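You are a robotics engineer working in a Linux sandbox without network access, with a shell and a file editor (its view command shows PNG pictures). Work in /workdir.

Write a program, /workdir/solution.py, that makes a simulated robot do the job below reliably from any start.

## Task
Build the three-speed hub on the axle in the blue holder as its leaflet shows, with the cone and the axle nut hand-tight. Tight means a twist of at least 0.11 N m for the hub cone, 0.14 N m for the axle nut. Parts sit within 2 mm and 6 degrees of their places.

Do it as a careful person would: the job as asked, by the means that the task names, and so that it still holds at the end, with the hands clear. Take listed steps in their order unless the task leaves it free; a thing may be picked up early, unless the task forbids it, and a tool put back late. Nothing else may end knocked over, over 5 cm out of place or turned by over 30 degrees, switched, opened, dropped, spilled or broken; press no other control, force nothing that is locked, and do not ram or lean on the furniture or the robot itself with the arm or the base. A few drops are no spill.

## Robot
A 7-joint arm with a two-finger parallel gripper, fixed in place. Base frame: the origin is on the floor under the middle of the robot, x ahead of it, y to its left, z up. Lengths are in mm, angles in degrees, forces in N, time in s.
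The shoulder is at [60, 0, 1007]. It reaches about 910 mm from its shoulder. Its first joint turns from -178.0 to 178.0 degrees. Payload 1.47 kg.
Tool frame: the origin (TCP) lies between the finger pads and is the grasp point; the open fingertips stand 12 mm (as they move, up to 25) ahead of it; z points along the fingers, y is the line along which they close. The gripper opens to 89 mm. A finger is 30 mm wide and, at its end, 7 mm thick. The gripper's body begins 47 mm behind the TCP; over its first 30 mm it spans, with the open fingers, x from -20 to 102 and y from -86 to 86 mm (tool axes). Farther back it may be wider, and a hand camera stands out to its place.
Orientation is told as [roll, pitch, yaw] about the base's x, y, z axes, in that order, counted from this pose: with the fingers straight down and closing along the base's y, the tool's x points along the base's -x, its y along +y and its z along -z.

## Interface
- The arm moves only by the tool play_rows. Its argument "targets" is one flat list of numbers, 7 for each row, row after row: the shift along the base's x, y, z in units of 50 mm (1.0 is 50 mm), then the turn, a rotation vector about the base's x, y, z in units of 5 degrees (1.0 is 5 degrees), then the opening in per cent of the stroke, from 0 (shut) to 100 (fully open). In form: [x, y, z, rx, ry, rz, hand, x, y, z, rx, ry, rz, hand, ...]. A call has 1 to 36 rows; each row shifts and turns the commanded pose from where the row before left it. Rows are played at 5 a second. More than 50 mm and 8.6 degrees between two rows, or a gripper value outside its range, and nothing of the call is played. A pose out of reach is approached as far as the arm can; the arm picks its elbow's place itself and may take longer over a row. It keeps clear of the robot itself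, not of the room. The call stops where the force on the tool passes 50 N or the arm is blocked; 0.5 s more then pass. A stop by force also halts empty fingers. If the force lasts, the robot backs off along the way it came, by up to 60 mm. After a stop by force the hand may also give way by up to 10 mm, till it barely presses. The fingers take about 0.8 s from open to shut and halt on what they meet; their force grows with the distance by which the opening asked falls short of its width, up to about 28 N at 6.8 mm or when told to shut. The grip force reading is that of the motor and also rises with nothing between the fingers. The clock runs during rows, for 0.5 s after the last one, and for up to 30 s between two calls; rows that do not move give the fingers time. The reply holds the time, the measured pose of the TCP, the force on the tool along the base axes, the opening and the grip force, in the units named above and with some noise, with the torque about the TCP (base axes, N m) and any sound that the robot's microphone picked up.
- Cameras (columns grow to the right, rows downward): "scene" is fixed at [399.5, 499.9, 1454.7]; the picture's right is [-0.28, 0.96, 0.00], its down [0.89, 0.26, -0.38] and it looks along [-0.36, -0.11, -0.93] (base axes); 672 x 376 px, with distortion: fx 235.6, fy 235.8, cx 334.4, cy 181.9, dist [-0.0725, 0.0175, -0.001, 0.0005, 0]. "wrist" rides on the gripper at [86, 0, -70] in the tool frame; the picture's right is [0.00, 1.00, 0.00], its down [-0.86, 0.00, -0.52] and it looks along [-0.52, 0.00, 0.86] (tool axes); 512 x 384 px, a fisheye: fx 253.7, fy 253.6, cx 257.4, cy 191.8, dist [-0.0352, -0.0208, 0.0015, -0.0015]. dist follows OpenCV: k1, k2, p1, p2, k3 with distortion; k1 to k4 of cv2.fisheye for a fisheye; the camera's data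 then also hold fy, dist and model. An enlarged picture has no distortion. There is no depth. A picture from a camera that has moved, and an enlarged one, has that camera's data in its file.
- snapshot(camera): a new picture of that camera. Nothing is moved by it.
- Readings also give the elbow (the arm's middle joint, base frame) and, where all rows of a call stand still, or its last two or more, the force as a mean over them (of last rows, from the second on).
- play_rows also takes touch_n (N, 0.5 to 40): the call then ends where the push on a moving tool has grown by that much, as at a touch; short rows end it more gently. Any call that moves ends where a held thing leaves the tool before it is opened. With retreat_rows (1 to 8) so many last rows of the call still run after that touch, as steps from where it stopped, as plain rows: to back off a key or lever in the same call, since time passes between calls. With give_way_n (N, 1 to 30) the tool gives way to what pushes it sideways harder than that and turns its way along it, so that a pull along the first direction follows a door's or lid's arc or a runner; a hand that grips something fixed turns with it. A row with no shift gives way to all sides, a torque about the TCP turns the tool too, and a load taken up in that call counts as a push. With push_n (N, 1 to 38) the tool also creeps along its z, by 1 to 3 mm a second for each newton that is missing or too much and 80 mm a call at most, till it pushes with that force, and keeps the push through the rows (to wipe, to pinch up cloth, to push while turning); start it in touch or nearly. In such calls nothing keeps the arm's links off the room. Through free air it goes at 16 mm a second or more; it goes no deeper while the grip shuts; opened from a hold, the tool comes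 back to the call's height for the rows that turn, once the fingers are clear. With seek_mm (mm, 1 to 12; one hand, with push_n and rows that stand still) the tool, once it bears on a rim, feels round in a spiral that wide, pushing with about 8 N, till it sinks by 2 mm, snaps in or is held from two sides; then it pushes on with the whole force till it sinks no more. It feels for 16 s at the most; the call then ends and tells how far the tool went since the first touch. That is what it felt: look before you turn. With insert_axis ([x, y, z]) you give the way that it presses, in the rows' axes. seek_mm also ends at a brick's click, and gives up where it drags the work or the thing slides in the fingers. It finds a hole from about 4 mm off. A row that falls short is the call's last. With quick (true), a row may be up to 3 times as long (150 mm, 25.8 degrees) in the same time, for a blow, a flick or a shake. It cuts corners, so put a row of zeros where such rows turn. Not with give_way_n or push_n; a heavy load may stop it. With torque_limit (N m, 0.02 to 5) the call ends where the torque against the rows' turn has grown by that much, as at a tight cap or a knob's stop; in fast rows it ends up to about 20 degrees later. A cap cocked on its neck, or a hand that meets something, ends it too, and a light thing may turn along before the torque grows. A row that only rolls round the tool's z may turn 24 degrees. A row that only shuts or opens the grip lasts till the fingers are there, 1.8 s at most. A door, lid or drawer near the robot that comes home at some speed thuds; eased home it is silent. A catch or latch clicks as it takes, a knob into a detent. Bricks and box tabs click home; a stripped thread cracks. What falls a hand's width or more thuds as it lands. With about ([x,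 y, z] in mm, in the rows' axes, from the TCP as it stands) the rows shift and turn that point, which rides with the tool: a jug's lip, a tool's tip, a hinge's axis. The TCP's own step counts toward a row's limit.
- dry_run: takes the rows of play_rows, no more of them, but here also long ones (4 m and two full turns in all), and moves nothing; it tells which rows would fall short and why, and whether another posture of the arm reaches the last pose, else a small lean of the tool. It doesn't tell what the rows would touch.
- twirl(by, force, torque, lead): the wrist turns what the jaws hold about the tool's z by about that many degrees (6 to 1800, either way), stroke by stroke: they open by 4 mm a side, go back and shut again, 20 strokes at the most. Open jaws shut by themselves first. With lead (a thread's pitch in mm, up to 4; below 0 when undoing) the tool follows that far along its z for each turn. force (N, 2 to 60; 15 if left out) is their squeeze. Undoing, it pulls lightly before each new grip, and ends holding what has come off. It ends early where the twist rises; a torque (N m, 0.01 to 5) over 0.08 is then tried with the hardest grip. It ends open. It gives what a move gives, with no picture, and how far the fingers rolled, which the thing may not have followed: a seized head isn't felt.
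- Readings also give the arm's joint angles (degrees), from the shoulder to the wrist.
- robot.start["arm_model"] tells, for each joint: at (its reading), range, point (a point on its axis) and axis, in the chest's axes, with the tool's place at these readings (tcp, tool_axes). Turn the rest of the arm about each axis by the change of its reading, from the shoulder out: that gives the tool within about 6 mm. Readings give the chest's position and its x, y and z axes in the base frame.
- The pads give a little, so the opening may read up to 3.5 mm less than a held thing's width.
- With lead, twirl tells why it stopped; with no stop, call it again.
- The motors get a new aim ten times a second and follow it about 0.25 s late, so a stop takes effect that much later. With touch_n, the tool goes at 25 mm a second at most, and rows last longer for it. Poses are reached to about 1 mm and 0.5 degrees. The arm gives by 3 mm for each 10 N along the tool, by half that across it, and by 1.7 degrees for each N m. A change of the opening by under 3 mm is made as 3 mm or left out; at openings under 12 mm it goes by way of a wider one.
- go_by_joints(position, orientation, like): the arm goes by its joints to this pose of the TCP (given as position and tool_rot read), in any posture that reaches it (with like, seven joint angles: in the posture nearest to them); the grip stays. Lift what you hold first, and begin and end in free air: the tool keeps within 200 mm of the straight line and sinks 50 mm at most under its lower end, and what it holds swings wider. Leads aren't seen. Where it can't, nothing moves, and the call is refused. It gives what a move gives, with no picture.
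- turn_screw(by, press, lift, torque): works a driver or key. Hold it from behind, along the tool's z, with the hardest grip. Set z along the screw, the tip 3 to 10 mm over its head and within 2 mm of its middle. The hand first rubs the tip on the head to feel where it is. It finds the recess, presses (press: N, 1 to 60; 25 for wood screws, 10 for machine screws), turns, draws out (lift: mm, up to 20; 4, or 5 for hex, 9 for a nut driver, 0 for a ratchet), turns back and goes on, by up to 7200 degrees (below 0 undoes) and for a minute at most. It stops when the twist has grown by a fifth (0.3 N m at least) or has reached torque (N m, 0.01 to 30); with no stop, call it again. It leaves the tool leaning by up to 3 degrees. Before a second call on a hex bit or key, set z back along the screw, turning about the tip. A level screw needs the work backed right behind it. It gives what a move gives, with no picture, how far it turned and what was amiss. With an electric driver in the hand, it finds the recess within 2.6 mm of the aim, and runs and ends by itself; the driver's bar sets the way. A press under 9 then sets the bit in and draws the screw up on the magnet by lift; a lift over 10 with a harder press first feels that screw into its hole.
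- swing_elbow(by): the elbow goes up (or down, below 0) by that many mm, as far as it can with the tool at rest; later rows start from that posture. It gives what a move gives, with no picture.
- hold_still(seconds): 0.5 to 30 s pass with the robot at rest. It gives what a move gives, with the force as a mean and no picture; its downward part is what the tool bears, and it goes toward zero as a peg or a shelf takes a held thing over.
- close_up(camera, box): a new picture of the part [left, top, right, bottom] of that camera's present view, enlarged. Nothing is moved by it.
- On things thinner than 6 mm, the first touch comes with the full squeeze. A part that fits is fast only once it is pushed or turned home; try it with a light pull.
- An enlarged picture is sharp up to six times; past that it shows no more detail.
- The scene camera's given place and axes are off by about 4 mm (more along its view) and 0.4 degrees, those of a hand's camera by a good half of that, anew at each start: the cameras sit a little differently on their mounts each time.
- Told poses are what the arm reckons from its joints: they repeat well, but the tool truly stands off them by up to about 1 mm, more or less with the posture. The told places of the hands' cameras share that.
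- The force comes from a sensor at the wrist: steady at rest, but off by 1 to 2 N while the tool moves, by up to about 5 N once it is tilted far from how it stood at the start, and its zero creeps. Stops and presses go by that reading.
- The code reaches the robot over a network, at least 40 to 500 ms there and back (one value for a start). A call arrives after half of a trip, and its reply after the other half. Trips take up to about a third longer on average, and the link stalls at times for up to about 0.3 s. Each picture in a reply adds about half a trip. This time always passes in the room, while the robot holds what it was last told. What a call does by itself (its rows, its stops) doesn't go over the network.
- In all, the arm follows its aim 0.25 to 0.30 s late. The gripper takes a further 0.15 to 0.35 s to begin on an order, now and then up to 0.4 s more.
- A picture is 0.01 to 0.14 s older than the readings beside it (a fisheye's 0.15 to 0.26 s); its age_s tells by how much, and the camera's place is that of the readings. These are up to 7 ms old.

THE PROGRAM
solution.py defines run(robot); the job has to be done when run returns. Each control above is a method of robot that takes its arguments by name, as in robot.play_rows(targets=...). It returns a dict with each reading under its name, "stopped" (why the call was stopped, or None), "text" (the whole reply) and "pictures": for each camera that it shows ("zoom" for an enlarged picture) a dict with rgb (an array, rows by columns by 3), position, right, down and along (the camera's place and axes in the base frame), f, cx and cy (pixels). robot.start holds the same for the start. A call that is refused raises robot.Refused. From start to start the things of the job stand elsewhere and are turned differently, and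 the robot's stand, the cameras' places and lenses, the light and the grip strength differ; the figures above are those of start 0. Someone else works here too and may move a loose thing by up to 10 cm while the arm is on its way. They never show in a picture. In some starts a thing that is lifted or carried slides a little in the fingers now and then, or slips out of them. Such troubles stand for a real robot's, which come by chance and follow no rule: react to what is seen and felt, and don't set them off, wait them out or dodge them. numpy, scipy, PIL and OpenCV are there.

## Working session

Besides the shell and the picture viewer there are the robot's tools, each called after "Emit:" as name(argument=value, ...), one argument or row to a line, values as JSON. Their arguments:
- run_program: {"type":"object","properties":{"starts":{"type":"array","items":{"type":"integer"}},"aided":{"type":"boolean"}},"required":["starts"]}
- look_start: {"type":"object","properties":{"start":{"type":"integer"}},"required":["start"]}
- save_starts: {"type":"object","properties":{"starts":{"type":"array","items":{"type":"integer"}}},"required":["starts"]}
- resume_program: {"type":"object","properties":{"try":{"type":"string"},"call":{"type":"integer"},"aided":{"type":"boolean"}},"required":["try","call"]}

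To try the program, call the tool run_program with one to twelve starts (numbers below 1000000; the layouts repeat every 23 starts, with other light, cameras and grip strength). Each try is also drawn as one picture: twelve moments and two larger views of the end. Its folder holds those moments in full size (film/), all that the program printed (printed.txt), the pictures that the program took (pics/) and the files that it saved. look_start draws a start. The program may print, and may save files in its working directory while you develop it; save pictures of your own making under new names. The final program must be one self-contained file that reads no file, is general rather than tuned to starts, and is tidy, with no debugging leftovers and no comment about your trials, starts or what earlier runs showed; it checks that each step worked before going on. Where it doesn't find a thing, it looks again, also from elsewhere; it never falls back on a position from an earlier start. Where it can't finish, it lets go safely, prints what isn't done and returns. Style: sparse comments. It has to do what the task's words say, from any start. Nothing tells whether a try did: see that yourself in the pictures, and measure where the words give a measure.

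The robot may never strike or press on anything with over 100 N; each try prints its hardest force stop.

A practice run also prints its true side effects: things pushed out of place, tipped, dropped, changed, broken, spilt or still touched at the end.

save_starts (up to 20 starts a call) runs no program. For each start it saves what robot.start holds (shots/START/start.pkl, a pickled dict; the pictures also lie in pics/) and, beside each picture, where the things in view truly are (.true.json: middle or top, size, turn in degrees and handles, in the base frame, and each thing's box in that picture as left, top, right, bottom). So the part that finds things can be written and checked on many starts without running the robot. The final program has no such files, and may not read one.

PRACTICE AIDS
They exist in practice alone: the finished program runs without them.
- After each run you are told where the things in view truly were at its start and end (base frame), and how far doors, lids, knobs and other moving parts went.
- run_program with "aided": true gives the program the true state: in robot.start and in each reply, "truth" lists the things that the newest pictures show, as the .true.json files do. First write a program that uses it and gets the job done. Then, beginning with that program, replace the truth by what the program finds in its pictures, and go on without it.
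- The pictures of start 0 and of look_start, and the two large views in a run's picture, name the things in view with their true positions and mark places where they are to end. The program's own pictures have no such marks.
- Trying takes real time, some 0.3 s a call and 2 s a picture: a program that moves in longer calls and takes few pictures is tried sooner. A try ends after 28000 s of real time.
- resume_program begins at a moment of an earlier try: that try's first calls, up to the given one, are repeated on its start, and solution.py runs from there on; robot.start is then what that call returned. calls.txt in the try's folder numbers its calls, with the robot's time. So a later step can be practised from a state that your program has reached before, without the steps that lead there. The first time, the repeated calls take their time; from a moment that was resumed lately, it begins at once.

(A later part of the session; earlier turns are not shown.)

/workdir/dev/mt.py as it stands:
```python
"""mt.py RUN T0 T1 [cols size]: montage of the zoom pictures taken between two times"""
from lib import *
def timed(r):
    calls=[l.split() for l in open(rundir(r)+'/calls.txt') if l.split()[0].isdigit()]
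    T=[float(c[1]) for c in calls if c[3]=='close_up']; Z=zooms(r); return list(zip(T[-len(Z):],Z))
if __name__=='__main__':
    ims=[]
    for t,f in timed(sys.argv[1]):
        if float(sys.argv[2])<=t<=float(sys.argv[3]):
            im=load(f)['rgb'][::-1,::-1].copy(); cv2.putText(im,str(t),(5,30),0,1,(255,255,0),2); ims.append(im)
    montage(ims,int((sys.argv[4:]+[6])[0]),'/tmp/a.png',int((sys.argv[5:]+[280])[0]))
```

```bash
cd /workdir/dev/src; cat 80_hand.py
```

```text
# ---- Handling ----

ANY_LEAN = range(-36, 61, 6)


def grip_width(part):
    return (RIMS if lean_of(part.pose) > 45 and part.name in RIMS else HOLDS)[part.name][0]


def grasp_pose(part, facing, lean, level):
    """The hand's pose that takes a standing part low by its usual hold, and a fallen one by its rim."""
    width, (_, corner, edge), axes = grip_width(part), HOLDS[part.name], hand_axes(facing, lean)
    low_corner = vec(-np.copysign(15, lean), 0, tip_reach(width))
    if lean_of(part.pose) < 1:
        if corner < 0 and abs(part.pose[2] - level - PEG_TOP) > 2.5:
            corner, edge = 0.2, 0.5
        ahead = np.copysign(min(15, (edge - corner) / np.tan(np.radians(abs(lean)) + 1e-6)), lean)
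        return part.pose[:3] + corner * UP - ahead * heading(facing) - axes @ low_corner, axes
    height = part.shape.height / 2
    if part.name in RIMS:
        height = RIMS[part.name][1] if lean_of(part.pose) > 45 else edge + 2
    point = part.pose[:3] + axes_of(part.pose)[:, 2] * height
    sine, cosine, spare = abs(axes[2, 0]), -axes[2, 2], point[2] - part.hull[:, 2].min() - 0.7
    deep = min(6, spare / (sine + cosine))
    inset = min(15, (min(spare, 10) - deep * cosine) / (sine + 1e-9)) if lean else 15
    return point - axes @ (low_corner + vec(np.copysign(inset, lean), 0, -deep)), axes


def upright_lean(axis):
    """The hand's lean at which a held part with this axis, in the tool's frame, stands upright."""
    return np.degrees(np.arctan2(axis[0], -axis[2]))


class Handler(Bench):
    """Picks parts up, carries them and puts them down."""

    def __init__(self, robot):
        super().__init__(robot)
        self.held = None
        self.grasp = None
        self.last_seen = None
        self.tried_in_vain = []

    def hold(self, part):
        self.held = part
        self.grasp = (part.pose[:3] - self.arm.at) @ self.arm.axes, self.arm.axes.T @ axes_of(part.pose)

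    def held_pose(self):
        return pose_from(self.arm.at + self.arm.axes @ self.grasp[0], self.arm.axes @ self.grasp[1])

    def load(self):
        return Part(self.held.name, pose_from(*self.grasp)).hull

    def release(self, by=6):
        self.arm.held_width, self.held = 0.0, None
        self.arm.grip(self.arm.width + by)

    def route(self, start, end, radius, leaning):
        """A curve between two places that keeps over free mat; gives its points for shares of the way."""
        def curve(bend):
            return lambda k: (1 - k) ** 2 * start + 2 * k * (1 - k) * bend + k ** 2 * end

        def cost(way):
            points = way(np.linspace(0, 1, 60)[:, None])
            steps = np.hypot(*np.diff(points, axis=0)[:, :2].T)
            out = np.hypot(*(points - self.arm.shoulder)[:, :2].T)
            astray = (out > max(out[0], out[-1], 680) + 1) | (out < min(out[0], out[-1], 650 if leaning else 380) - 15)
            return steps @ (1 + 6 * clutter[self.cells(points)] + 50 * (astray | (self.local(points)[:, 0] < -200)))[1:]

        clutter, along = self.heights(radius + 8) > 0, bearing(end - start)
        return min((curve(start + share * (end - start) + aside * heading(along + 90))
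                    for share in (0.5, 0.15, 0.85) for aside in range(-300, 301, 30)), key=cost)

    def carry(self, at, axes):
        """Takes the held part low over free mat, where a fall would be short, and lifts it only where it has to."""
        arm, load, heights = self.arm, self.load(), self.heights(10)
        body, middle = np.vstack([hand_points(arm.width), load]), load.mean(0)
        start, end = arm.aim + arm.aim_axes @ middle, at + axes @ middle
        aloft = min(start[2], end[2]) > self.tip[2]
        way = self.route(start, end, self.held.shape.radius, max(abs(arm.axes[2, 0]), abs(axes[2, 0])) > 0.15)
        length = sum(apart(way(k), way(k + 0.1)) for k in np.arange(10) / 10)
        turns = [arm.aim_axes] + [pose[1] for pose in arm.swing_to((arm.aim, arm.aim_axes), (at, axes), length // 24 + 1)]
        path = []
        for k, turned in zip(np.linspace(0, 1, len(turns)), turns):
            place = (start + k * (end - start) if aloft else way(k)) - turned @ middle
            place[2] = place[2] if aloft else self.level + 17 - (body @ turned[2]).min()
            path.append(place + max(0, 8 - self.headroom(heights, body, place, turned)) * UP)
        levels = maximum_filter1d([place[2] for place in path], 3)
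        self.fly(at, axes, [(np.r_[place[:2], z], turned) for place, z, turned in zip(path, levels, turns)])

    def roomiest(self, options, width, skip=None):
        """Of (cost, position, axes) options, the pose of the hand that is cheap and has room about it."""
        arm, body, bare = self.arm, hand_points(width), self.heights(0, skip)
        maps = [(cv2.dilate(bare, disc(margin / MAP_CELL)), cost)
                for margin, cost in ((14, 0), (8, 30), (4, 90), (2, 200), (0, 400))]
        best, least = None, np.inf
        for cost, at, axes in sorted(options, key=lambda option: option[0]):
            if cost < least and all(arm.reaches(place, axes, 0) and arm.steady(place, axes) for place in (at, at + 40 * UP)):
                cost += next((cramp for heights, cramp in maps if self.headroom(heights, body, at, axes) > 1.5), np.inf)
                cost += np.interp(arm.span - arm.stretch(at, axes), (0, 8, 25), (600, 34, 0))
                cost += 80 * (not arm.steady(at + 160 * UP, axes))
                if cost < least:
                    best, least = (at, axes), cost
        return best

    def plan_grasp(self, part, leans, least_aside=0):
        """The hand's pose for taking the part; for a fallen one, such that the wrist can best turn it upright."""
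        outward, own = self.arm.outward(part.pose), axes_of(part.pose)
        facings = outward + np.arange(-150, 151, 10)
        if 12 < lean_of(part.pose) < 168:
            facings = bearing(own[:, 2]) + vec(0, 180)
        if part.name == "sliding clutch" or (part.name == "axle nut" and len(facings) > 2):
            facings = bearing(own[:, 0]) + 90 + np.arange(0, 360, 360 / part.shape.fold)
        options = []
        for facing in facings[abs(wrap(facings - outward)) >= least_aside]:
            for lean in leans:
                at, axes = grasp_pose(part, facing, lean, self.level)
                left = min(abs(wrap(upright_lean(side * own[:, 2] @ axes) - 11))
                           for side in (1, -1)[:1 + part.shape.reversible]) - 47
                cost = abs(wrap(facing - outward)) + 4 * abs(lean) + 10 * max(0, left - 10)
                options.append((cost + 200 * sum(abs(axes[:, 1] @ tried) > 0.85 for tried in self.tried_in_vain), at, axes))
        return self.roomiest(options, min(grip_width(part) + 9, STROKE), part)

    def pick(self, part, *wishes):
        arm, width, standing = self.arm, grip_width(part), lean_of(part.pose) < 1
        arm.opening = min(width + 24, STROKE)
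        at, axes = self.plan_grasp(part, *wishes)
        self.travel(at + 40 * UP, axes)
        self.loose.remove(part)
        self.last_seen = part.middle
        score, part.pose = match(arm.look(part.middle, part.shape.radius + 12), part.shape, part.pose,
                                 6 if standing else 2, standing)
        log('near', part.name, score, part.pose, np.int32(arm.joints))
        plan = score > 0.2 and self.plan_grasp(part, *wishes)
        if not plan:
            raise Setback("the part is not where it was")
        at, axes = plan
        arm.opening = min(width + 9, STROKE)
        self.travel(at + 25 * UP, axes)
        self.tried_in_vain.append(axes[:, 1])
        arm.move(at + 4 * UP, axes, step=5, touch_n=4)
        for _ in range(3):
            if not arm.move(at, axes, step=1, touch_n=3, rest=1) or arm.at[2] < at[2] + 0.7:
                break
        if arm.at[2] > at[2] + 2:
            raise Setback("the fingers met something beside the part")
        log('down', arm.at - at, arm.stopped and arm.stopped[:17], arm.force)
        arm.grip(width - 12)
        if not -2 < arm.width - width < (2 if standing else 3.5):
            raise Setback("the fingers did not close on the part")
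        part.score, part.pose = match(arm.look(part.middle, part.shape.radius + 8), part.shape, part.pose, 4, False)
        self.hold(part)
        log('shut', arm.width, arm.reply['grip_force'], arm.force, part.score, self.grasp[0], 't', arm.reply['time'])
        if part.name in ON_PEGS and abs(part.pose[2] - self.level - PEG_TOP) < 2.5:
            self.fixtures[self.round_about(part.middle, 5)] = PEG_TOP + 5
        arm.held_width, self.tried_in_vain = arm.width, []
        arm.shift(14 * UP, step=7)
        if apart(part.middle, self.axle) < part.shape.radius + 10:
            arm.shift(max(0, self.tip[2] - part.hull[:, 2].min()) * UP, step=3, touch_n=8)

    def set_down(self):
        """Puts the held part on free mat, as nearly upright as the hand can lean; what lean is left, it falls."""
        arm, part, load, axis = self.arm, self.held, self.load(), self.grasp[1][:, 2]
        wanted = min((upright_lean(side * axis) for side in (1, -1)[:1 + part.shape.reversible]),
                     key=lambda lean: abs(wrap(lean - 11)))
        lean = 11 + np.clip(wrap(wanted - 11), -47, 47 + part.shape.radius / 3)
        solid = np.vstack([load, hand_points(arm.width)])
        room = MAP_CELL * cv2.distanceTransform(np.uint8(self.heights(0) == 0), cv2.DIST_L2, 3) - part.shape.radius
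        options = []
        for i, j in np.argwhere(room[::8, ::8] > 15) * 8:
            spot = self.at(MAP_BACK[i], MAP_LEFT[j])
            if MAP_BACK[i] > -190 and MAT_END + 50 < MAP_LEFT[j] < ZONE_END and 380 < apart(spot, arm.shoulder) < 690:
                for aside in range(-90, 91, 30):
                    axes = hand_axes(arm.outward(spot) + aside, lean)
                    at = np.r_[(spot - axes @ load.mean(0))[:2], self.level - (solid @ axes[2]).min()]
                    cost = 0.2 * apart(spot, arm.at) + 0.5 * abs(aside) + 3 * max(0, 50 - room[i, j])
                    cost += 0.6 * abs(arm.wrist_angle(at, axes) - arm.wrist_angle(arm.at, arm.axes))
                    options.append((cost + max(0, 150 - apart(spot, self.axle)), at, axes))
        plan = self.roomiest(options, min(arm.width + 10, STROKE))
        if not plan:
            raise Trouble(f"there is no room to put the {part.name} down")
        at, axes = plan
        self.carry(at + 14 * UP, axes)
        arm.move(at - UP, step=1.2, touch_n=3)
        log('set down', at, wanted, lean, arm.at - at, np.int32(arm.joints))
        part.pose = self.held_pose()
        self.release(10)
        self.last_seen = part.middle
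        if lean_of(part.pose) < 5:
            part.pose, self.last_seen = np.r_[part.pose[:2], self.level, part.pose[3], 0, 0], None
            self.loose.insert(0, part)
        arm.shift(max(40, np.ptp(load @ axes[2])) * UP, step=10)

    def fetch(self, name, *wishes):
        """Gets the part into the hand, upright and with the wished grasp; one that lies badly is put down anew first."""
        for _ in range(6):
            if self.last_seen is not None or not any(part.name == name for part in self.loose):
                found, self.last_seen = self.search(name, self.last_seen), None
                self.loose[:0] = [found] if found else []
            part = next((part for part in self.loose if part.name == name), None)
            if not part:
                raise Trouble(f"the {name} was not found")
            if lean_of(part.pose) < 1 and self.plan_grasp(part, *wishes):
                return self.pick(part, *wishes)
            if not self.plan_grasp(part, ANY_LEAN):
                raise Trouble(f"the hand cannot get at the {name}")
            self.pick(part, ANY_LEAN)
            self.set_down()
        raise Trouble(f"the {name} cannot be stood upright within reach")
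```

```bash
cd /workdir/dev/src; cat 90_build.py; cd ..; cat sm.sh lg.sh resume.py ed.py mm.py
```

```text
# ---- Building ----

# The leaflet's order: part, height of its foot when seated, lowest height for the fingertips.
STEPS = [
    ("small ball cage", 46, 45), ("sprocket driver", 42, 50), ("large ball cage", 55.3, 50), ("ball ring", 51.9, 50),
    ("clutch sleeve", 68.3, 69), ("sliding clutch", 78.7, 70), ("planet carrier", 86.7, 70), ("sun gear", 92.6, 109.5),
    ("planet gear", 93.2, 102.6), ("planet gear", 93.2, 102.6), ("planet gear", 93.2, 102.6), ("gear ring", 90.5, 91),
    ("carrier cover", 102.9, 109.7), ("thrust washer", 112.7, 109.7), ("hub shell", 61.4, 110),
    ("small ball cage", 119.5, 129.3), ("hub cone", 121.7, 130.5), ("lock washer", 136.3, 137.2),
    ("axle nut", 138, 139.8),
]
# These are too wide to be guided by the axle, so a leaning hand takes them all the way down beside it.
LED_DOWN = ("large ball cage", "ball ring")
# A planet goes in a little wide of its pin's circle, or it may catch on the sun gear's edge.
CLEAR_OF_SUN = 1.03
FAINT_EDGES = {"sun gear": 0.22, "planet gear": 0.22, "axle nut": 0.28}
# Twist that counts as tight and the one aimed for; how far over its seat the thread stops the part.
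TWISTS = {"hub cone": (0.11, 0.16), "axle nut": (0.14, 0.21)}
THREADS = {"hub cone": 3.5, "axle nut": 7.2}


class Builder(Handler):
    def __init__(self, robot):
        super().__init__(robot)
        self.tips = []

    def carrier(self):
        return next(part for part in self.stack if part.name == "planet carrier")

    def place_of(self, name):
        """Where the part goes, from the axle."""
        if name != "planet gear":
            return np.zeros(3)
        return turn([0, 0, self.carrier().pose[3]]) @ np.r_[PINS[sum(part.name == name for part in self.stack)], 0]

    def mounting_facing(self, name):
        facing = self.arm.outward(self.axle)
        return facing + wrap(bearing(self.place_of(name)) - facing, 180) * (name == "planet gear")

    def mounting_axes(self):
        name, lean = self.held.name, upright_lean(self.grasp[1][:, 2])
        facing = self.mounting_facing(name)
        if name in LED_DOWN:
            facing -= np.copysign(70, self.arm.wrist_angle(self.arm.at, self.arm.axes))
        elif name == "carrier cover":
            facing += wrap(self.carrier().pose[3] - bearing(hand_axes(facing, lean) @ self.grasp[1][:, 0]), 120)
        return hand_axes(facing, lean)

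    def sight(self):
        """Measures the held part and the axle's tip in one picture; gives the tip."""
        arm, part, axes = self.arm, self.held, self.mounting_axes()
        ahead, clutter = heading(bearing(axes[:, 0])), self.heights(0) > 0
        options = []
        for aside in range(-45, 46, 15):
            foot = self.tip + 12 * UP - (part.shape.radius + 50) * (turn([0, 0, aside]) @ ahead)
            at = foot - axes @ self.grasp[0]
            unfit = not (arm.reaches(at, axes) and arm.steady(at, axes))
            options.append((clutter[self.round_about(foot, part.shape.radius + 15)].mean() + abs(aside) / 500 + unfit, at))
        self.carry(min(options, key=lambda option: option[0])[1], axes)
        expected = self.held_pose()
        view = arm.look([self.tip, expected[:3] - part.shape.radius * ahead + part.shape.height * UP], 12)
        score, pose = match(view, part.shape, expected, 6, False)
        log('sight', score, part.score, (pose - expected)[:3] @ axes, arm.width, np.int32(arm.joints))
        if score < 0.75 * part.score or apart(pose, expected) > 1:
            slid = best_of(match(view, part.shape, raised(expected, -drop), 7, False, (1, 1, 1, 3, 3, 3))
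                           for drop in range(6))
            log('SLID', slid[0], (slid[1] - expected)[:3] @ axes, (slid[1] - expected)[3:], part.name, score, (pose - expected)[:3] @ axes)
            if slid[0] > score + (0.1 if apart(pose, expected) < 1 else -0.03):
                score, pose = slid
        if score < 0.2 or lean_of(pose) > 6 or np.linalg.norm((pose - expected)[:3]) > (7 if part.name in ON_PEGS else 1.3):
            raise Setback("the part has shifted in the fingers")
        tip_score, tip = match(view, AXLE_TIP, np.r_[self.tip, 0, 0, 0], 2)
        log('tip', tip_score, tip[:2] - self.tip[:2])
        part.pose, part.score = pose, score
        self.hold(part)
        if tip_score > 0.4:
            self.tips.append(tip[:3])
        usual = np.median([self.tip] + self.tips, axis=0)
        return usual + np.clip(tip[:3] - usual, -0.3, 0.3) * (tip_score > 0.4)

    def feed(self, bottom):
        """Lowers the hand to that height, yielding to a chamfer; tells whether it got there."""
        arm, free, blocked = self.arm, self.arm.force, 0
        for _ in range(12):
            if not arm.move(np.r_[arm.aim[:2], bottom], step=2, touch_n=3.5) or arm.at[2] < bottom + 1.2:
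                return True
            touch = arm.at[2]
            arm.shift(-2 * UP, step=1, rest=2)
            push = arm.force - free
            log('touch', touch - bottom, arm.at[2] - touch, push)
            aside = np.hypot(*push[:2])
            if push[2] > 3.5 or touch - arm.at[2] < 0.7:
                blocked += 1 if aside > 1 else 2
            arm.shift(np.r_[0.6 * push[:2] / max(aside, 1.5), max(0, arm.at[2] - arm.aim[2])])
            if blocked >= 5:
                break
        return False

    def lowest_for(self, floor):
        return max(self.level + floor + tip_reach(self.arm.width), self.tip[2] - PALM + 2)

    def mount(self, seat, floor):
        arm, name = self.arm, self.held.name
        for nudge in (0, 0, 0.8, -0.8):
            tip = self.sight()
            axes, place = self.mounting_axes(), self.place_of(name)
            entry = tip + CLEAR_OF_SUN * place + nudge * heading(bearing(axes[:, 0])) - axes @ self.grasp[0]
            bottom = entry[2] - AXLE_TOP + seat + THREADS.get(name, 0)
            arm.move(entry + 10 * UP, axes)
            arm.settle(entry + 3 * UP, axes)
            self.last_seen = self.tip
            arrived = self.feed(bottom if name in LED_DOWN else max(bottom, self.lowest_for(floor)))
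            log('fed', arrived, self.held_pose()[:3] - self.axle, arm.at[:2] - entry[:2], arm.at[2] - bottom, arm.force, 't', arm.reply['time'])
            if arrived:
                self.release()
            arm.move(np.r_[arm.aim[:2], entry[2] + 10], step=20 if arrived else 4)
            if arrived:
                return
        raise Setback("the part does not go on")

    def coax(self, part, seat, floor):
        """Takes hold of a part that hangs over its seat, and works it down."""
        arm, width = self.arm, HOLDS[part.name][0]
        at, axes = grasp_pose(Part(part.name, np.r_[part.middle[:2], part.pose[2], 0, 0, 0]),
                              self.mounting_facing(part.name), 0, self.level)
        bottom = max(at[2] - part.pose[2] + self.level + seat + THREADS.get(part.name, 0), self.lowest_for(floor))
        at[2] = max(at[2], bottom + 3)
        arm.opening = width + 9
        self.travel(np.r_[at[:2], self.tip[2] + 35], axes)
        arm.move(at, step=3, touch_n=4)
        arm.grip(width - 3)
        for twist in (7, -7, 0):
            arm.move(arm.aim + 0.02 * self.place_of(part.name), turn([0, 0, twist]) @ axes)
        log('coax', arm.width, arm.force, arm.at - at)
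        self.feed(bottom)
        self.release()
        arm.move(np.r_[arm.aim[:2], self.tip[2] + 35], step=20)

    def follow_pins(self, view):
        carrier = self.carrier()
        trials = [slide(view, PIN_TIPS, np.r_[carrier.pose[:3], carrier.pose[3] + spin, 0, 0], 0.5)
                  for spin in range(-60, 60, 2)]
        pose = max(trials, key=lambda trial: trial[0] + 0.12 * (abs(trial[1][3] - carrier.pose[3]) < 5))[1]
        carrier.pose[3] = refine([view], PIN_TIPS, pose, (0.3, 0.3, 0, 5, 0, 0))[1][3]

    def inspect(self, name, seat, play=0.0):
        """The part as a picture shows it on the axle or its pin, if it does, and whether it sits within play of its seat."""
        arm, shape, place = self.arm, SHAPES[name], self.place_of(name)
        facing = arm.outward(self.axle)
        if place.any():
            facing += np.clip(wrap(bearing(place) - facing), -90, 90)
        self.travel(self.tip + 35 * UP, hand_axes(facing))
        view = arm.look(self.axle + (seat + shape.height / 2) * UP, max(shape.radius, 22) + 12)
        view.screens.append(screen_of(np.r_[self.axle, 0, 0, 0], (0, 4.9, 40, AXLE_TOP)))
        if name in ("sun gear", "planet gear", "gear ring"):
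            self.follow_pins(view)
        expected = np.r_[self.axle + self.place_of(name) + seat * UP, 0, 0, 0]
        paint, (inner, outer, z), _, _ = LOOKS[name]
        mask = np.float32(paints(view.rgb, self.mat, view.scale_at(expected[:3]))[paint])
        for rises in (np.arange(0, play + 1, 2), np.arange(play + 2, min(AXLE_TOP - seat, 30), 1.5)):
            score, pose = best_of(match(view, shape, raised(expected, rise), 1, True, (0.3, 0.3, 1.5, 5, 2, 2))
                                  for rise in rises)
            ring = np.c_[circle((inner + outer) / 2), np.full(120, z)] + pose[:3]
            colour = view.sample(mask, view.project(ring)) @ view.shows(ring) / max(view.shows(ring).sum(), 1)
            log('inspect', name, score, colour, pose - expected, truly(self, name))
            if (score > FAINT_EDGES.get(name, 0.36) and colour > 0.4) or (score > 0.48 and name not in ON_PEGS):
                return Part(name, pose, score), pose[2] - expected[2] < 2 + play and lean_of(pose) < 6
        return None, False

    def regrip(self, at, facing, width):
        """Opens, turns the wrist back to that facing and takes hold again."""
        arm = self.arm
        arm.grip(width + 10)
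        self.fly(np.r_[at[:2], max(at[2], arm.aim[2])], hand_axes(facing))
        arm.trust_readings(0.7)
        arm.move(at, hand_axes(facing), step=4, touch_n=5, rest=1)
        slack = arm.twist
        arm.grip(0)
        log('regrip', arm.at - at, arm.width, arm.reply['grip_force'], slack, arm.twist, arm.force)
        if not -2 < arm.width - width < 3.5:
            raise Setback("the fingers did not close on the part")
        return slack

    def draw_tight(self, slack, wanted):
        """Turns on in small steps; gives the highest twist, as the mean over two steps."""
        arm, twists, most = self.arm, [0.0], 0.0
        for count in range(16):
            arm.move(arm.aim, turn([0, 0, -5]) @ arm.aim_axes)
            twists.append(arm.twist - slack)
            most = max(most, np.mean(twists[-2:]))
            log('  twist', arm.twist - slack, arm.width)
            if most >= wanted or (count >= 4 and most < 0.05):
                break
        return most

    def screw(self, part, floor):
        """Runs the part down its thread and draws it tight; gives the twist that it stood."""
        arm, width, (tight, wanted) = self.arm, HOLDS[part.name][0], TWISTS[part.name]
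        at = np.r_[np.median([self.tip] + self.tips, axis=0)[:2], self.level + floor + tip_reach(width)]
        flats, most, snug, pulls = part.pose[3] + 30, 0.0, False, 0
        for _ in range(int(THREADS[part.name] * 1.3) + 7):
            start = arm.outward(at) + (30 if snug else 120)
            facing = start + wrap(flats - start, 60)
            slack = self.regrip(at, facing, width)
            if snug:
                twist = self.draw_tight(slack, wanted)
                snug = twist >= 0.05
                most, pulls = (max(most, twist), pulls + 1) if snug else (0.0, 0)
            else:
                snug = arm.follow([(arm.aim, hand_axes(facing - 7.5 * k)) for k in range(1, 33)], torque_limit=0.68 * tight)
            flats = bearing(arm.axes[:, 0])
            log('stroke', snug, wrap(facing - flats - 180) + 180, arm.twist, arm.force, truly(self, part.name))
            if pulls >= (2 if most >= wanted else 3):
                break
        arm.grip(width + 10)
        arm.shift(30 * UP, step=10)
        return most

    def tighten(self, part, seat, floor):
        for spare in (0.02, 0.0):
            twist = self.screw(part, floor)
            found, seated = self.inspect(part.name, seat)
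            if seated and twist > TWISTS[part.name][0] + spare:
                print(f"The {part.name} stands a twist of {twist:.2f} N m.")
                return found
            part = found or part
        raise Trouble(f"the {part.name} did not come tight")

    def recover(self):
        """Gets the hand empty and up after a setback."""
        arm = self.arm
        if arm.held_width:
            return self.set_down()
        if self.held:
            self.last_seen, width, self.held = self.held_pose()[:3], HOLDS[self.held.name][0], None
            arm.grip(width + 6)
        else:
            arm.grip(max(arm.width + 6, arm.opening))
        arm.shift(max(30, self.tip[2] + 40 - arm.at[2] if apart(arm.at, self.axle) < 60 else 0) * UP, step=10)

    def fit(self, name, seat, floor):
        """Brings one part onto its seat, trying again after setbacks."""
        play, upset = THREADS.get(name, 0), False
        for _ in range(12):
            try:
                if upset:
                    self.recover()
                else:
                    self.fetch(name, *(([38], 60) if name in LED_DOWN else ([0],)))
                    self.mount(seat, floor)
                upset = False
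                if self.last_seen is not None and apart(self.last_seen, self.axle) < 45:
                    part, seated = self.inspect(name, seat, play)
                    for _ in range(3):
                        if part and not seated:
                            self.coax(part, seat, floor)
                            part, seated = self.inspect(name, seat, play)
                    if seated:
                        return self.tighten(part, seat, floor) if play else part
            except Setback as setback:
                print(f"{name}: {setback}")
                log('SETBACK', setback, self.arm.at - self.axle, self.arm.width, self.arm.stopped, checkpoint(self))
                upset = True
        raise Trouble(f"the {name} could not be fitted")

    def clear_holder(self):
        """Moves aside the parts that the growing hub would keep the hand from."""
        hub = [Part(name, np.r_[self.axle + seat * UP, 0, 0, 0]) for name, seat, _ in STEPS]
        for part in [part for part in self.loose if apart(part.pose, self.axle) < 110]:
            self.stack = hub[:max(count for count, other in enumerate(hub) if other.name == part.name)]
            hemmed_in, self.stack = not self.plan_grasp(part, range(-24, 31, 6)), []
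            if hemmed_in and self.plan_grasp(part, ANY_LEAN):
                try:
                    self.pick(part, ANY_LEAN)
                    self.set_down()
                except Setback as setback:
                    print(f"{part.name}: {setback}")
                    self.recover()

    def build(self):
        self.find_holder()
        self.calibrate()
        self.survey([step[0] for step in STEPS])
        self.clear_holder()
        self.assemble()

    def assemble(self):
        for step in STEPS[len(self.stack):]:
            log('STEP', len(self.stack), step[0], checkpoint(self))
            self.last_seen = None
            self.stack.append(self.fit(*step))
            if abs(self.arm.joints[2]) > 45:
                self.fly(self.arm.within_reach(self.tip + 110 * UP, self.arm.aim_axes), self.arm.aim_axes)
                self.square_up(self.arm.outward(self.axle))
        self.fly(self.arm.within_reach(self.tip + 150 * UP, self.arm.aim_axes), self.arm.aim_axes)

    def give_up(self):
        try:
            self.recover()
        except (Trouble, self.arm.robot.Refused) as trouble:
            print(f"While letting go: {trouble}")


def run(robot):
    builder = Builder(robot)
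    try:
        builder.build()
        print("The hub is built; the cone and the axle nut are tight.")
    except (Trouble, robot.Refused) as trouble:
        builder.give_up()
        print(f"Stopped: {trouble}. Not done: {', '.join(step[0] for step in STEPS[len(builder.stack):])}.")
./lg.sh $1 'SETBACK|SLID|fed F|fly failed|examine' 125 | head -${2:-60}
for d in ../runs/$1*; do grep -E "twist|stroke" $d/log.txt | awk '{ if ($1=="twist") printf "%d ", $2*100+.5; else printf "|%s%d ", substr($2,1,1),$3}'; echo; for k in near shut sight inspect; do grep "^$k" $d/log.txt | python3 -c "
import sys,re
k='$k'; L=[(float(re.findall(r'-?\d+\.\d+',l)[5 if k=='shut' else 0]),i) for i,l in enumerate(sys.stdin)]; print(k,*['%.2f@%d'%x for x in sorted(L)[:3]],end='; ')"; done; echo; done
#!/bin/bash
# lg.sh RUN regex
for d in /workdir/runs/$1*; do echo "== $(basename $d)"; grep -E "$2" $d/log.txt | sed -E 's/; the commanded pose.*(t=[0-9.]+)$/ \1/; s/([0-9]\.[0-9])0/\1/g; s/\.0([] ])/\1/g' | cut -c1-${3:-170}; done
"""python3 resume.py RUN TIME [test.py]: builds solution.py that goes on from a checkpoint; prints the call number"""
import sys,glob,pickle,zlib,base64
from build import source
d=sorted(glob.glob('/workdir/runs/'+sys.argv[1]+'*'))[-1]; t=float(sys.argv[2])
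f=min(glob.glob(d+'/state_*.pkl'),key=lambda f:abs(float(f[-11:-4])-t)); t=float(f[-11:-4])
calls=[l.split() for l in open(d+'/calls.txt') if l.split()[0].isdigit()]
print(d.split('/')[-1],min((c for c in calls if c[3] not in('close_up','snapshot')),key=lambda c:abs(float(c[1])-t)),t)
blob=base64.b64encode(zlib.compress(open(f,'rb').read()))
open('/workdir/solution.py','w').write(source()+f'''

def restore(robot):
    import pickle,zlib,base64
    robot.start['pictures']=robot.snapshot(camera='wrist')['pictures']
    b=Builder(robot); s,a=pickle.loads(zlib.decompress(base64.b64decode({blob})))
    P=lambda p: p and Part(p[0],np.array(p[1]),p[2])
    b.__dict__.update(s); b.arm.__dict__.update(a); b.fixtures=np.float32(b.fixtures)
    b.loose=[P(p) for p in b.loose]; b.stack=[P(p) for p in b.stack]; b.held=P(b.held)
    return b

def run(robot):
    b=restore(robot)
    try:
        if b.held: b.recover()
        last=b.last_seen
        if last is not None and apart(last,b.axle)>1: b.stack.append(b.fit(*STEPS[len(b.stack)]))
        b.assemble(); print('done')
    except Trouble as t: print('Stopped',t)

'''+''.join(open(f).read() for f in sys.argv[3:]))
import glob
def sub(a,b,c=1):
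    fs=[f for f in sorted(glob.glob('/workdir/dev/src/*.py')) if a in open(f).read()]
    assert len(fs)==1,(len(fs),a)
    s=open(fs[0]).read(); assert c!=1 or s.count(a)==1,('many',a); open(fs[0],'w').write(s.replace(a,b))
def between(a,z,b):
    fs=[f for f in sorted(glob.glob('/workdir/dev/src/*.py')) if a in open(f).read()]
    assert len(fs)==1,(len(fs),a)
    s=open(fs[0]).read(); i=s.index(a); j=s.index(z,i+len(a)) if z else len(s); open(fs[0],'w').write(s[:i]+b+s[j:])
"""mm.py cols size RUN:T0:T1 ... : montage over several runs"""
from mt import *
ims=[]
for a in sys.argv[3:]:
    r,t0,t1=a.split(':')
    for t,f in timed(r):
        if float(t0)<=t<=float(t1):
            im=load(f)['rgb'][::-1,::-1].copy(); cv2.putText(im,r.split('start')[-1]+' '+str(t),(5,30),0,1,(255,255,0),2); ims.append(im)
montage(ims,int(sys.argv[1]),'/tmp/a.png',int(sys.argv[2]))
```

```bash
cd /workdir/dev; awk '/STEP 7 /{p=1} /STEP 11 /{p=0} p' ../runs/036_start24/log.txt | cut -c1-150
```

```text
STEP 7 sun gear t=404.5
near sun gear 0.46 [357.69 386.47 740.30 4.00 0.00 0.00] [19 20 33 123 -17 40 -57]
down [0.21 0.33 -0.28] None [-0.30 0.20 0.50]
shut 14.80 25.70 [-0.10 0.00 0.50] 0.45 [-0.12 0.09 25.68] t 416.80
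sight 0.44 0.45 [0.32 -0.04 0.00] 14.80 [31 9 28 113 -5 57 3]
tip 0.70 [0.19 -0.12]
fed True [0.68 0.14 108.15] [0.47 0.23] 15.55 [-0.10 -0.10 0.30] t 432.20
inspect sun gear 0.34 1.00 [-0.29 -0.66 -0.30 4.65 -0.00 -0.04] []
STEP 8 planet gear t=436.9
near planet gear 0.59 [411.31 424.82 740.30 6.31 0.00 0.00] [38 27 11 108 1 44 87]
down [0.46 0.49 -0.39] None [-0.20 0.00 0.40]
shut 13.50 26.40 [-0.20 0.00 0.40] 0.46 [5.93 0.05 28.33] t 452.70
set down [510.68 442.02 769.12] -6.15 -6.15 [0.92 -0.22 -0.02] [35 45 9 85 0 50 88]
near planet gear 0.57 [513.22 439.39 740.30 -0.27 0.00 0.00] [27 43 22 84 -18 55 10]
down [0.08 -0.09 0.55] None [-0.20 0.20 0.50]
shut 13.50 25.00 [-0.30 0.10 0.20] 0.63 [0.14 0.13 27.32] t 476.00
sight 0.48 0.63 [-0.13 -0.02 0.00] 13.50 [14 12 45 112 -9 59 -28]
tip 0.63 [0.25 -0.30]
fed True [-0.34 14.74 100.75] [0.33 -0.23] 7.55 [-0.40 0.00 0.10] t 492.10
inspect planet gear 0.36 1.00 [0.19 -0.57 0.23 17.17 -0.75 0.03] []
STEP 9 planet gear t=496.7
near planet gear 0.57 [482.07 305.50 740.30 17.78 0.00 0.00] [10 24 26 115 -15 43 10]
down [0.43 -0.10 0.65] None [-0.40 0.10 0.30]
shut 13.50 25.60 [-0.40 0.00 0.60] 0.58 [-0.50 0.15 28.31] t 509.10
sight 0.51 0.58 [0.24 0.11 -0.00] 13.50 [27 11 35 110 -7 59 33]
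tip 0.64 [-0.04 -0.17]
touch 11.06 -0.10 [-0.90 0.00 4.00]
touch 10.96 0.00 [-0.60 -0.70 4.10]
touch 10.86 -0.10 [-0.30 -0.80 4.20]
fed False [-13.69 -9.08 110.19] [-0.92 -0.52] 16.99 [-0.30 0.20 1.10] t 541.30
sight 0.52 0.51 [-0.40 0.02 0.00] 13.50 [28 11 34 111 -7 59 33]
tip 0.64 [-0.05 -0.15]
touch 11.06 -0.10 [-0.50 -1.00 3.90]
touch 10.96 -0.40 [-0.10 -0.70 3.10]
touch 10.96 0.00 [-0.50 -0.90 3.80]
touch 10.96 -0.10 [-0.60 -0.90 4.00]
fed False [-13.52 -10.70 110.06] [-0.77 -2.17] 16.86 [-0.40 0.40 0.60] t 570.90
sight 0.50 0.52 [-0.28 0.03 0.00] 13.50 [28 11 34 110 -7 59 32]
tip 0.63 [-0.02 -0.16]
touch 11.56 0.00 [-0.70 -0.70 3.90]
touch 11.76 -0.20 [-0.60 -0.60 3.40]
touch 11.56 -0.10 [-0.70 0.00 3.40]
fed False [-13.86 -8.47 110.63] [-1.83 -0.39] 17.44 [-0.30 0.20 0.30] t 601.20
sight 0.50 0.50 [0.07 0.14 -0.00] 13.50 [29 12 33 110 -7 60 32]
tip 0.63 [0.14 -0.34]
touch 11.76 -0.10 [-0.70 -0.20 3.40]
touch 11.86 -0.20 [-0.60 -0.30 3.60]
touch 11.46 -0.10 [-0.50 -0.10 3.50]
fed False [-14.46 -9.09 110.66] [-1.16 0.11] 17.46 [-0.30 0.50 0.40] t 630.20
SETBACK the part does not go on [-13.99 -8.69 189.40] 13.50 None t=633.5
set down [241.24 373.56 768.46] -0.28 -0.28 [-0.24 0.34 2.24] [29 14 33 139 -16 29 11]
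near planet gear 0.52 [239.49 370.61 740.30 46.13 0.00 0.00] [26 7 37 139 -7 34 5]
down [-0.29 0.69 0.25] None [-0.60 0.30 0.10]
shut 13.50 24.20 [-0.70 0.30 0.00] 0.54 [-0.23 0.16 26.77] t 653.90
sight 0.50 0.54 [-0.09 0.29 -0.00] 13.50 [30 11 32 111 -7 59 32]
tip 0.64 [-0.13 -0.50]
fed True [-12.77 -8.44 100.25] [0.13 0.44] 7.05 [-0.40 0.60 0.20] t 671.20
inspect planet gear 0.36 0.91 [-0.09 0.09 0.21 14.14 -0.53 0.89] []
STEP 10 planet gear t=683.6
near planet gear 0.53 [426.25 526.88 740.30 -2.24 0.00 0.00] [55 43 0 81 0 55 -9]
down [-0.25 -0.38 -0.35] None [-0.90 0.30 0.00]
shut 13.50 23.90 [-1.10 0.30 -0.10] 0.62 [0.38 0.02 27.80] t 696.30
sight 0.55 0.62 [0.02 0.20 -0.00] 13.50 [71 11 -9 109 2 59 87]
tip 0.66 [-0.08 -0.10]
fed True [13.38 -6.70 101.27] [-0.16 0.33] 8.07 [-0.80 0.20 0.00] t 714.60
inspect planet gear 0.44 1.00 [0.36 -0.22 0.64 10.81 0.60 1.30] []
```

```bash
cd /workdir/dev; python3 mm.py 3 500 036_start24:492:575; echo ok
```

```text
ok
```

View /tmp/a.png

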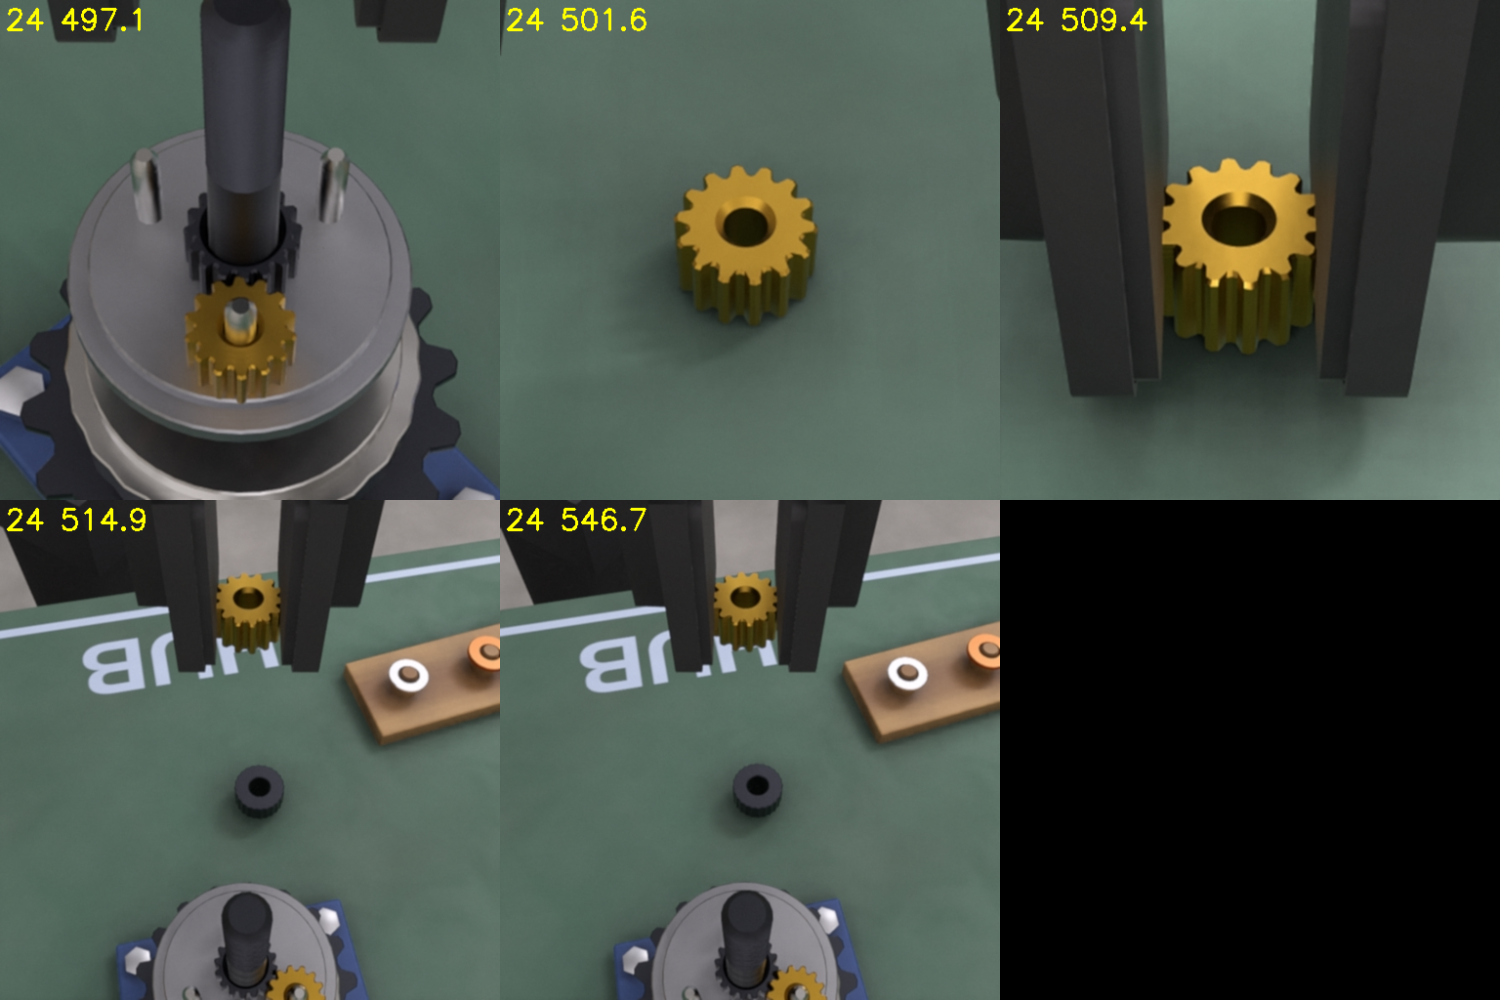

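```bash
cd /workdir/dev; grep -B8 -A6 "fed False" ../runs/036_start45/log.txt | cut -c1-140; echo ======; awk '/STEP 1 /{p=1} /STEP 2 /{p=0} p' ../runs/036_start41/log.txt | cut -c1-170; echo =====; grep -h "set down" ../runs/03[2-6]*/log.txt | cut -c1-100
```

```text
near planet gear 0.65 [706.88 194.51 740.30 7.89 0.00 0.00] [17 51 -1 66 1 61 109]
down [1.02 -0.01 0.85] None [0.60 -0.10 0.30]
shut 13.60 23.90 [0.50 -0.20 0.20] 0.59 [0.32 -0.14 28.41] t 510.10
sight 0.55 0.59 [-0.18 0.25 -0.00] 13.60 [3 14 9 104 -3 61 46]
tip 0.66 [-0.34 0.19]
touch 9.96 0.00 [-0.60 0.10 3.20]
touch 9.86 0.00 [-0.40 0.40 2.90]
touch 9.96 -0.10 [-0.70 -0.20 3.20]
fed False [-14.22 8.43 109.20] [-0.90 0.24] 16.00 [0.60 -0.30 0.60] t 538.40
sight 0.54 0.55 [-0.29 -0.09 -0.00] 13.60 [4 14 8 105 -2 60 45]
tip 0.67 [0.01 0.02]
fed True [-12.73 7.88 98.44] [0.26 -0.15] 5.24 [0.70 -0.50 0.70] t 554.10
inspect planet gear 0.36 0.96 [0.07 0.75 0.19 13.71 0.31 0.13] []
STEP 10 planet gear t=563.2
near planet gear 0.63 [583.88 -109.60 740.30 20.05 0.00 0.00] [-19 24 7 112 -4 42 2]
======
STEP 1 sprocket driver t=118.8
near sprocket driver 0.55 [615.03 400.72 741.00 3.34 0.00 0.00] [23 54 21 61 -19 66 -31]
down [0.07 0.18 -0.41] None [-0.20 -0.30 0.20]
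shut 30.10 28.10 [0.30 0.10 0.20] 0.49 [0.04 -0.39 38.61] t 131.80
sight 0.50 0.49 [1.16 -0.14 -0.00] 30.10 [2 8 10 111 -1 60 1]
SLID 0.51 [1.87 -0.14 -0.47] [0.04 0.16 -0.97] sprocket driver 0.50 [1.16 -0.14 -0.00]
SETBACK the part has shifted in the fingers [-86.72 -18.97 201.23] 30.10 None t=139.2
set down [400.50 277.93 779.64] -0.00 -0.00 [-0.30 -0.03 0.16] [17 14 20 134 -9 32 7]
near sprocket driver 0.57 [400.72 278.44 741.00 -33.37 0.00 0.00] [16 8 22 134 -5 37 4]
down [-0.12 -0.44 0.19] None [-0.10 -0.20 0.20]
shut 30.10 27.90 [-0.50 -0.10 0.30] 0.47 [-0.15 -0.29 39.42] t 160.80
sight 0.52 0.47 [1.00 -0.49 -0.00] 30.10 [2 8 9 111 -1 60 1]
SLID 0.51 [1.44 -0.53 -0.75] [0.19 -0.00 0.19] sprocket driver 0.52 [1.00 -0.49 -0.00]
SETBACK the part has shifted in the fingers [-86.38 -18.58 202.35] 30.10 None t=166.3
set down [400.60 278.18 780.53] -0.06 -0.06 [0.20 0.22 -0.13] [18 14 20 134 -9 32 7]
near sprocket driver 0.56 [400.86 278.38 741.00 -33.55 0.00 0.00] [17 8 21 134 -5 38 3]
down [0.24 0.32 -0.61] None [-0.10 -0.30 0.30]
shut 30.10 27.80 [-0.10 -0.10 0.30] 0.47 [-0.46 -0.24 38.60] t 188.00
sight 0.49 0.47 [0.30 -0.18 0.00] 30.10 [3 8 9 111 -1 60 1]
tip 0.63 [0.19 1.38]
touch 55.40 -2.00 [-0.50 -2.50 -0.50]
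fed True [0.02 1.19 66.35] [-0.19 -0.26] 24.35 [-0.30 -0.50 -1.60] t 209.80
inspect sprocket driver 0.58 1.00 [0.25 1.23 0.02 19.15 0.03 -0.06] []
=====
set down [447.29 276.47 766.65] 6.01 6.01 [0.51 0.33 0.05] [20 19 14 132 -10 23 7]
set down [542.05 484.70 767.61] 36.09 36.09 [0.75 -0.40 -0.01] [39 44 0 103 -39 -5 34]
set down [541.61 484.10 767.40] 42.14 42.14 [-0.11 0.20 0.20] [43 45 3 109 6 -17 -7]
set down [529.22 503.66 770.30] 24.15 24.15 [1.28 0.04 0.30] [51 44 -4 96 9 15 -6]
set down [641.33 172.13 772.67] 12.05 12.05 [0.07 0.17 0.23] [14 40 -1 92 17 48 -105]
set down [630.09 337.99 766.13] 59.90 59.90 [0.91 0.91 -0.03] [27 42 11 105 -121 42 142]
set down [593.69 432.49 780.63] 6.03 6.03 [0.21 -0.49 -0.03] [13 58 40 72 -41 56 19]
set down [500.20 49.39 761.45] -0.07 -0.07 [-0.30 0.41 7.45] [9 15 -2 134 1 29 0]
set down [596.49 418.65 767.44] 30.00 30.00 [0.81 -0.05 0.16] [31 43 4 102 -19 4 15]
set down [307.81 624.78 767.21] 60.14 60.14 [-0.11 -0.08 -0.51] [76 53 9 85 -85 64 132]
set down [484.77 196.00 771.16] -5.95 -5.95 [0.83 -0.10 -0.06] [30 20 -7 125 12 37 48]
set down [496.41 516.65 783.74] 29.93 29.93 [0.29 0.85 -0.24] [41 40 7 104 -23 6 18]
set down [501.12 506.43 767.14] 18.03 18.03 [-0.02 0.67 0.06] [38 44 12 94 -18 24 12]
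set down [435.24 167.33 765.03] 12.06 12.06 [0.66 0.17 0.17] [32 9 -6 151 7 7 -5]
set down [498.79 503.80 769.14] 24.10 24.10 [0.21 0.20 -0.04] [32 43 16 100 -33 15 24]
set down [547.67 488.42 768.31] 11.90 11.90 [-0.07 0.68 -0.01] [29 51 21 80 -25 40 14]
set down [151.21 576.72 784.64] 24.02 24.02 [-0.51 0.08 -0.04] [65 28 12 122 -31 6 25]
set down [311.83 620.98 768.22] 6.04 6.04 [-0.03 -0.18 0.08] [72 53 -10 70 17 57 -101]
set down [722.67 -181.42 770.90] 30.09 30.09 [-0.07 0.12 0.10] [-23 43 6 101 -22 5 17]
set down [744.70 -104.22 765.08] 6.19 6.19 [-0.40 0.22 0.02] [-22 55 21 71 -22 50 11]
set down [746.83 25.89 768.17] 6.16 6.16 [0.07 0.31 0.03] [11 53 -11 72 8 49 27]
set down [589.21 -65.74 767.50] 5.97 5.97 [0.69 -0.56 -0.00] [2 26 -9 119 8 28 -6]
set down [433.00 511.35 768.04] 36.08 36.08 [-0.20 0.65 -0.04] [55 37 -6 118 -20 -12 20]
set down [632.74 389.34 764.52] 5.80 5.80 [0.46 -0.14 0.08] [28 54 8 71 -9 48 4]
set down [580.42 453.89 767.77] 29.89 29.89 [0.28 0.21 -0.07] [36 44 3 100 -13 5 10]
set down [577.82 451.76 770.78] 29.90 29.90 [0.58 0.24 0.02] [36 43 3 101 -12 5 9]
set down [740.60 5.67 774.30] 24.14 24.14 [0.10 -0.37 0.10] [-14 44 15 95 8 21 -43]
set down [487.87 -528.85 769.91] 17.92 17.92 [0.53 -0.15 -0.21] [-57 44 7 92 -10 25 6]
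set down [551.93 -481.06 767.48] 29.99 29.99 [-0.03 -0.24 -0.18] [-48 44 3 101 -12 5 9]
set down [197.15 -624.83 771.51] -5.85 -5.85 [0.15 -0.27 -0.11] [-76 48 -3 77 9 57 53]
set down [219.98 671.06 767.07] 23.91 23.91 [0.82 0.74 0.23] [58 47 19 93 -36 19 24]
set down [510.68 442.02 769.12] -6.15 -6.15 [0.92 -0.22 -0.02] [35 45 9 85 0 50 88]
set down [241.24 373.56 768.46] -0.28 -0.28 [-0.24 0.34 2.24] [29 14 33 139 -16 29 11]
set down [219.38 555.82 773.76] 18.09 18.09 [-0.28 -0.12 0.04] [79 28 -5 120 9 12 -6]
set down [615.09 -74.26 771.79] 29.75 29.75 [0.51 -0.34 -0.09] [-7 28 6 128 43 -8 -39]
set down [642.82 -97.96 771.21] 12.10 12.10 [0.58 -0.34 0.29] [17 36 -27 109 31 28 -21]
set down [739.78 -109.31 827.35] 24.07 24.07 [0.32 0.51 -0.05] [11 40 -23 95 30 24 -19]
set down [676.51 208.88 774.03] 17.94 17.94 [1.29 0.12 0.37] [34 41 -16 100 24 23 -16]
set down [635.63 365.55 768.30] 47.91 47.91 [0.87 -0.15 -0.20] [13 47 17 91 -145 6 131]
set down [426.12 155.66 769.57] 41.91 41.91 [0.68 0.24 -0.37] [-14 8 30 151 121 23 -155]
set down [644.44 -348.93 780.77] 6.18 6.18 [0.56 0.23 -0.07] [-45 51 21 76 -21 49 11]
set down [516.65 -507.90 767.18] 42.04 42.04 [-0.45 -0.70 -0.38] [-44 45 -8 108 -19 -17 20]
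set down [400.50 277.93 779.64] -0.00 -0.00 [-0.30 -0.03 0.16] [17 14 20 134 -9 32 7]
set down [400.60 278.18 780.53] -0.06 -0.06 [0.20 0.22 -0.13] [18 14 20 134 -9 32 7]
set down [582.20 276.93 770.03] 6.02 6.02 [0.30 0.17 0.07] [31 37 -2 98 -6 44 96]
set down [715.62 -80.48 772.70] 36.11 36.11 [0.98 -0.52 -0.00] [19 43 -28 106 -29 5 68]
set down [629.73 -38.03 770.96] 5.95 5.95 [0.07 0.03 -0.06] [-17 32 14 110 -14 33 9]
set down [744.72 -105.87 826.58] 12.07 12.07 [0.28 -0.33 0.32] [-22 45 18 80 -18 44 9]
set down [608.56 266.80 764.46] 0.09 0.09 [-0.06 0.70 0.04] [17 41 10 92 -9 46 66]
set down [663.26 289.40 769.73] 54.22 54.22 [0.44 -0.10 -0.33] [82 74 -59 92 4 28 87]
set down [706.01 2.53 770.78] 24.23 24.23 [-0.01 0.37 -0.08] [9 38 -8 108 20 10 -15]
set down [748.41 -9.45 765.40] 12.13 12.13 [-0.11 -0.15 0.30] [11 50 -16 82 19 37 -11]
set down [432.65 -129.82 768.51] 0.15 0.15 [-0.05 0.02 2.09] [20 11 -38 144 15 27 -11]
set down [456.54 -85.10 766.66] 0.07 0.07 [-0.24 -0.40 2.24] [-12 10 0 142 0 26 0]
set down [606.13 280.54 770.63] 18.04 18.04 [0.27 0.06 -0.13] [10 35 16 110 -25 18 18]
set down [535.17 233.60 764.32] -0.14 -0.14 [0.53 0.70 6.88] [5 30 21 113 -17 39 11]
```

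```bash
cd /workdir/dev; for d in ../runs/036*; do echo -n "$(basename $d) "; grep "^tip" $d/log.txt | sed -E 's/tip [0-9.]+ //' | python3 -c "
import sys,numpy as np
a=np.array([[float(v) for v in l.strip('[]\n').split()] for l in sys.stdin]); m=np.median(a,0); print(m, np.round(np.sort(np.linalg.norm(a-m,axis=1))[-3:],2), a[0])"; done; grep -E "^(cal|mount|tip|sight)" ../runs/036_start41/log.txt | cut -c1-120 | head -24
```

```text
036_start24 [ 0.12 -0.17] [0.41 0.52 0.63] [ 0.07 -0.18]
036_start25 [ 0.5  -0.04] [0.58 0.81 1.21] [0.32 0.05]
036_start28 [0.13 0.2 ] [0.37 0.4  0.44] [-0.09  0.19]
036_start38 [ 0.36 -0.19] [0.35 0.45 0.5 ] [ 0.33 -0.  ]
036_start40 [-0.06 -0.44] [0.49 0.52 0.59] [ 0.14 -0.59]
036_start41 [-0.2  1. ] [0.68 0.79 0.82] [-0.1   1.11]
036_start42 [-0.13  0.15] [0.35 0.39 0.53] [-0.2  0.2]
036_start43 [-0.43  0.46] [0.35 0.37 0.72] [-0.7   0.23]
036_start44 [-0.04 -1.68] [0.72 0.91 0.94] [-0.   -1.79]
036_start45 [-0.065 -0.105] [0.4  0.41 0.97] [-0.11 -0.17]
cal 0.74 [643.57 127.27 740.88 45.28 0.27 -0.29]
cal 0.62 [638.98 126.19 740.73 44.97 0.12 -0.22]
cal 0.72 [638.74 120.00 739.25 45.18 -0.23 -0.11]
cal 0.74 [644.40 121.28 740.54 45.15 -0.10 -0.38]
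cal 0.71 [637.56 122.97 740.91 45.27 -0.07 0.07]
mount [-0.33 -2.52 -2.76 0.12 0.13 -0.06] [641.34 123.69 741.00 45.24 -0.04 -0.17] [0.66 0.67 0.73 0.61 0.69]
sight 0.59 0.57 [0.40 -0.17 0.00] 24.80 [-1 14 12 106 -3 59 0]
tip 0.58 [-0.10 1.11]
sight 0.50 0.49 [1.16 -0.14 -0.00] 30.10 [2 8 10 111 -1 60 1]
sight 0.52 0.47 [1.00 -0.49 -0.00] 30.10 [2 8 9 111 -1 60 1]
sight 0.49 0.47 [0.30 -0.18 0.00] 30.10 [3 8 9 111 -1 60 1]
tip 0.63 [0.19 1.38]
sight 0.71 0.72 [0.41 -0.16 0.32] 44.30 [32 24 0 96 -42 65 110]
tip 0.43 [-0.00 0.20]
sight 0.58 0.57 [0.55 0.08 0.43] 57.70 [-31 23 26 101 32 60 -106]
tip 0.59 [-0.74 0.69]
sight 0.65 0.67 [-0.10 -0.13 0.00] 14.90 [3 15 7 104 -2 61 0]
tip 0.63 [-0.20 0.97]
sight 0.55 0.57 [-0.07 -0.04 -0.00] 34.10 [2 13 7 107 -1 59 0]
tip 0.62 [-0.17 1.08]
sight 0.59 0.53 [0.19 -0.19 0.00] 49.30 [0 12 9 108 -2 59 0]
tip 0.58 [-0.31 1.34]
sight 0.46 0.57 [0.12 0.18 -0.00] 14.90 [2 15 8 104 -2 60 0]
tip 0.62 [-0.29 0.79]
```

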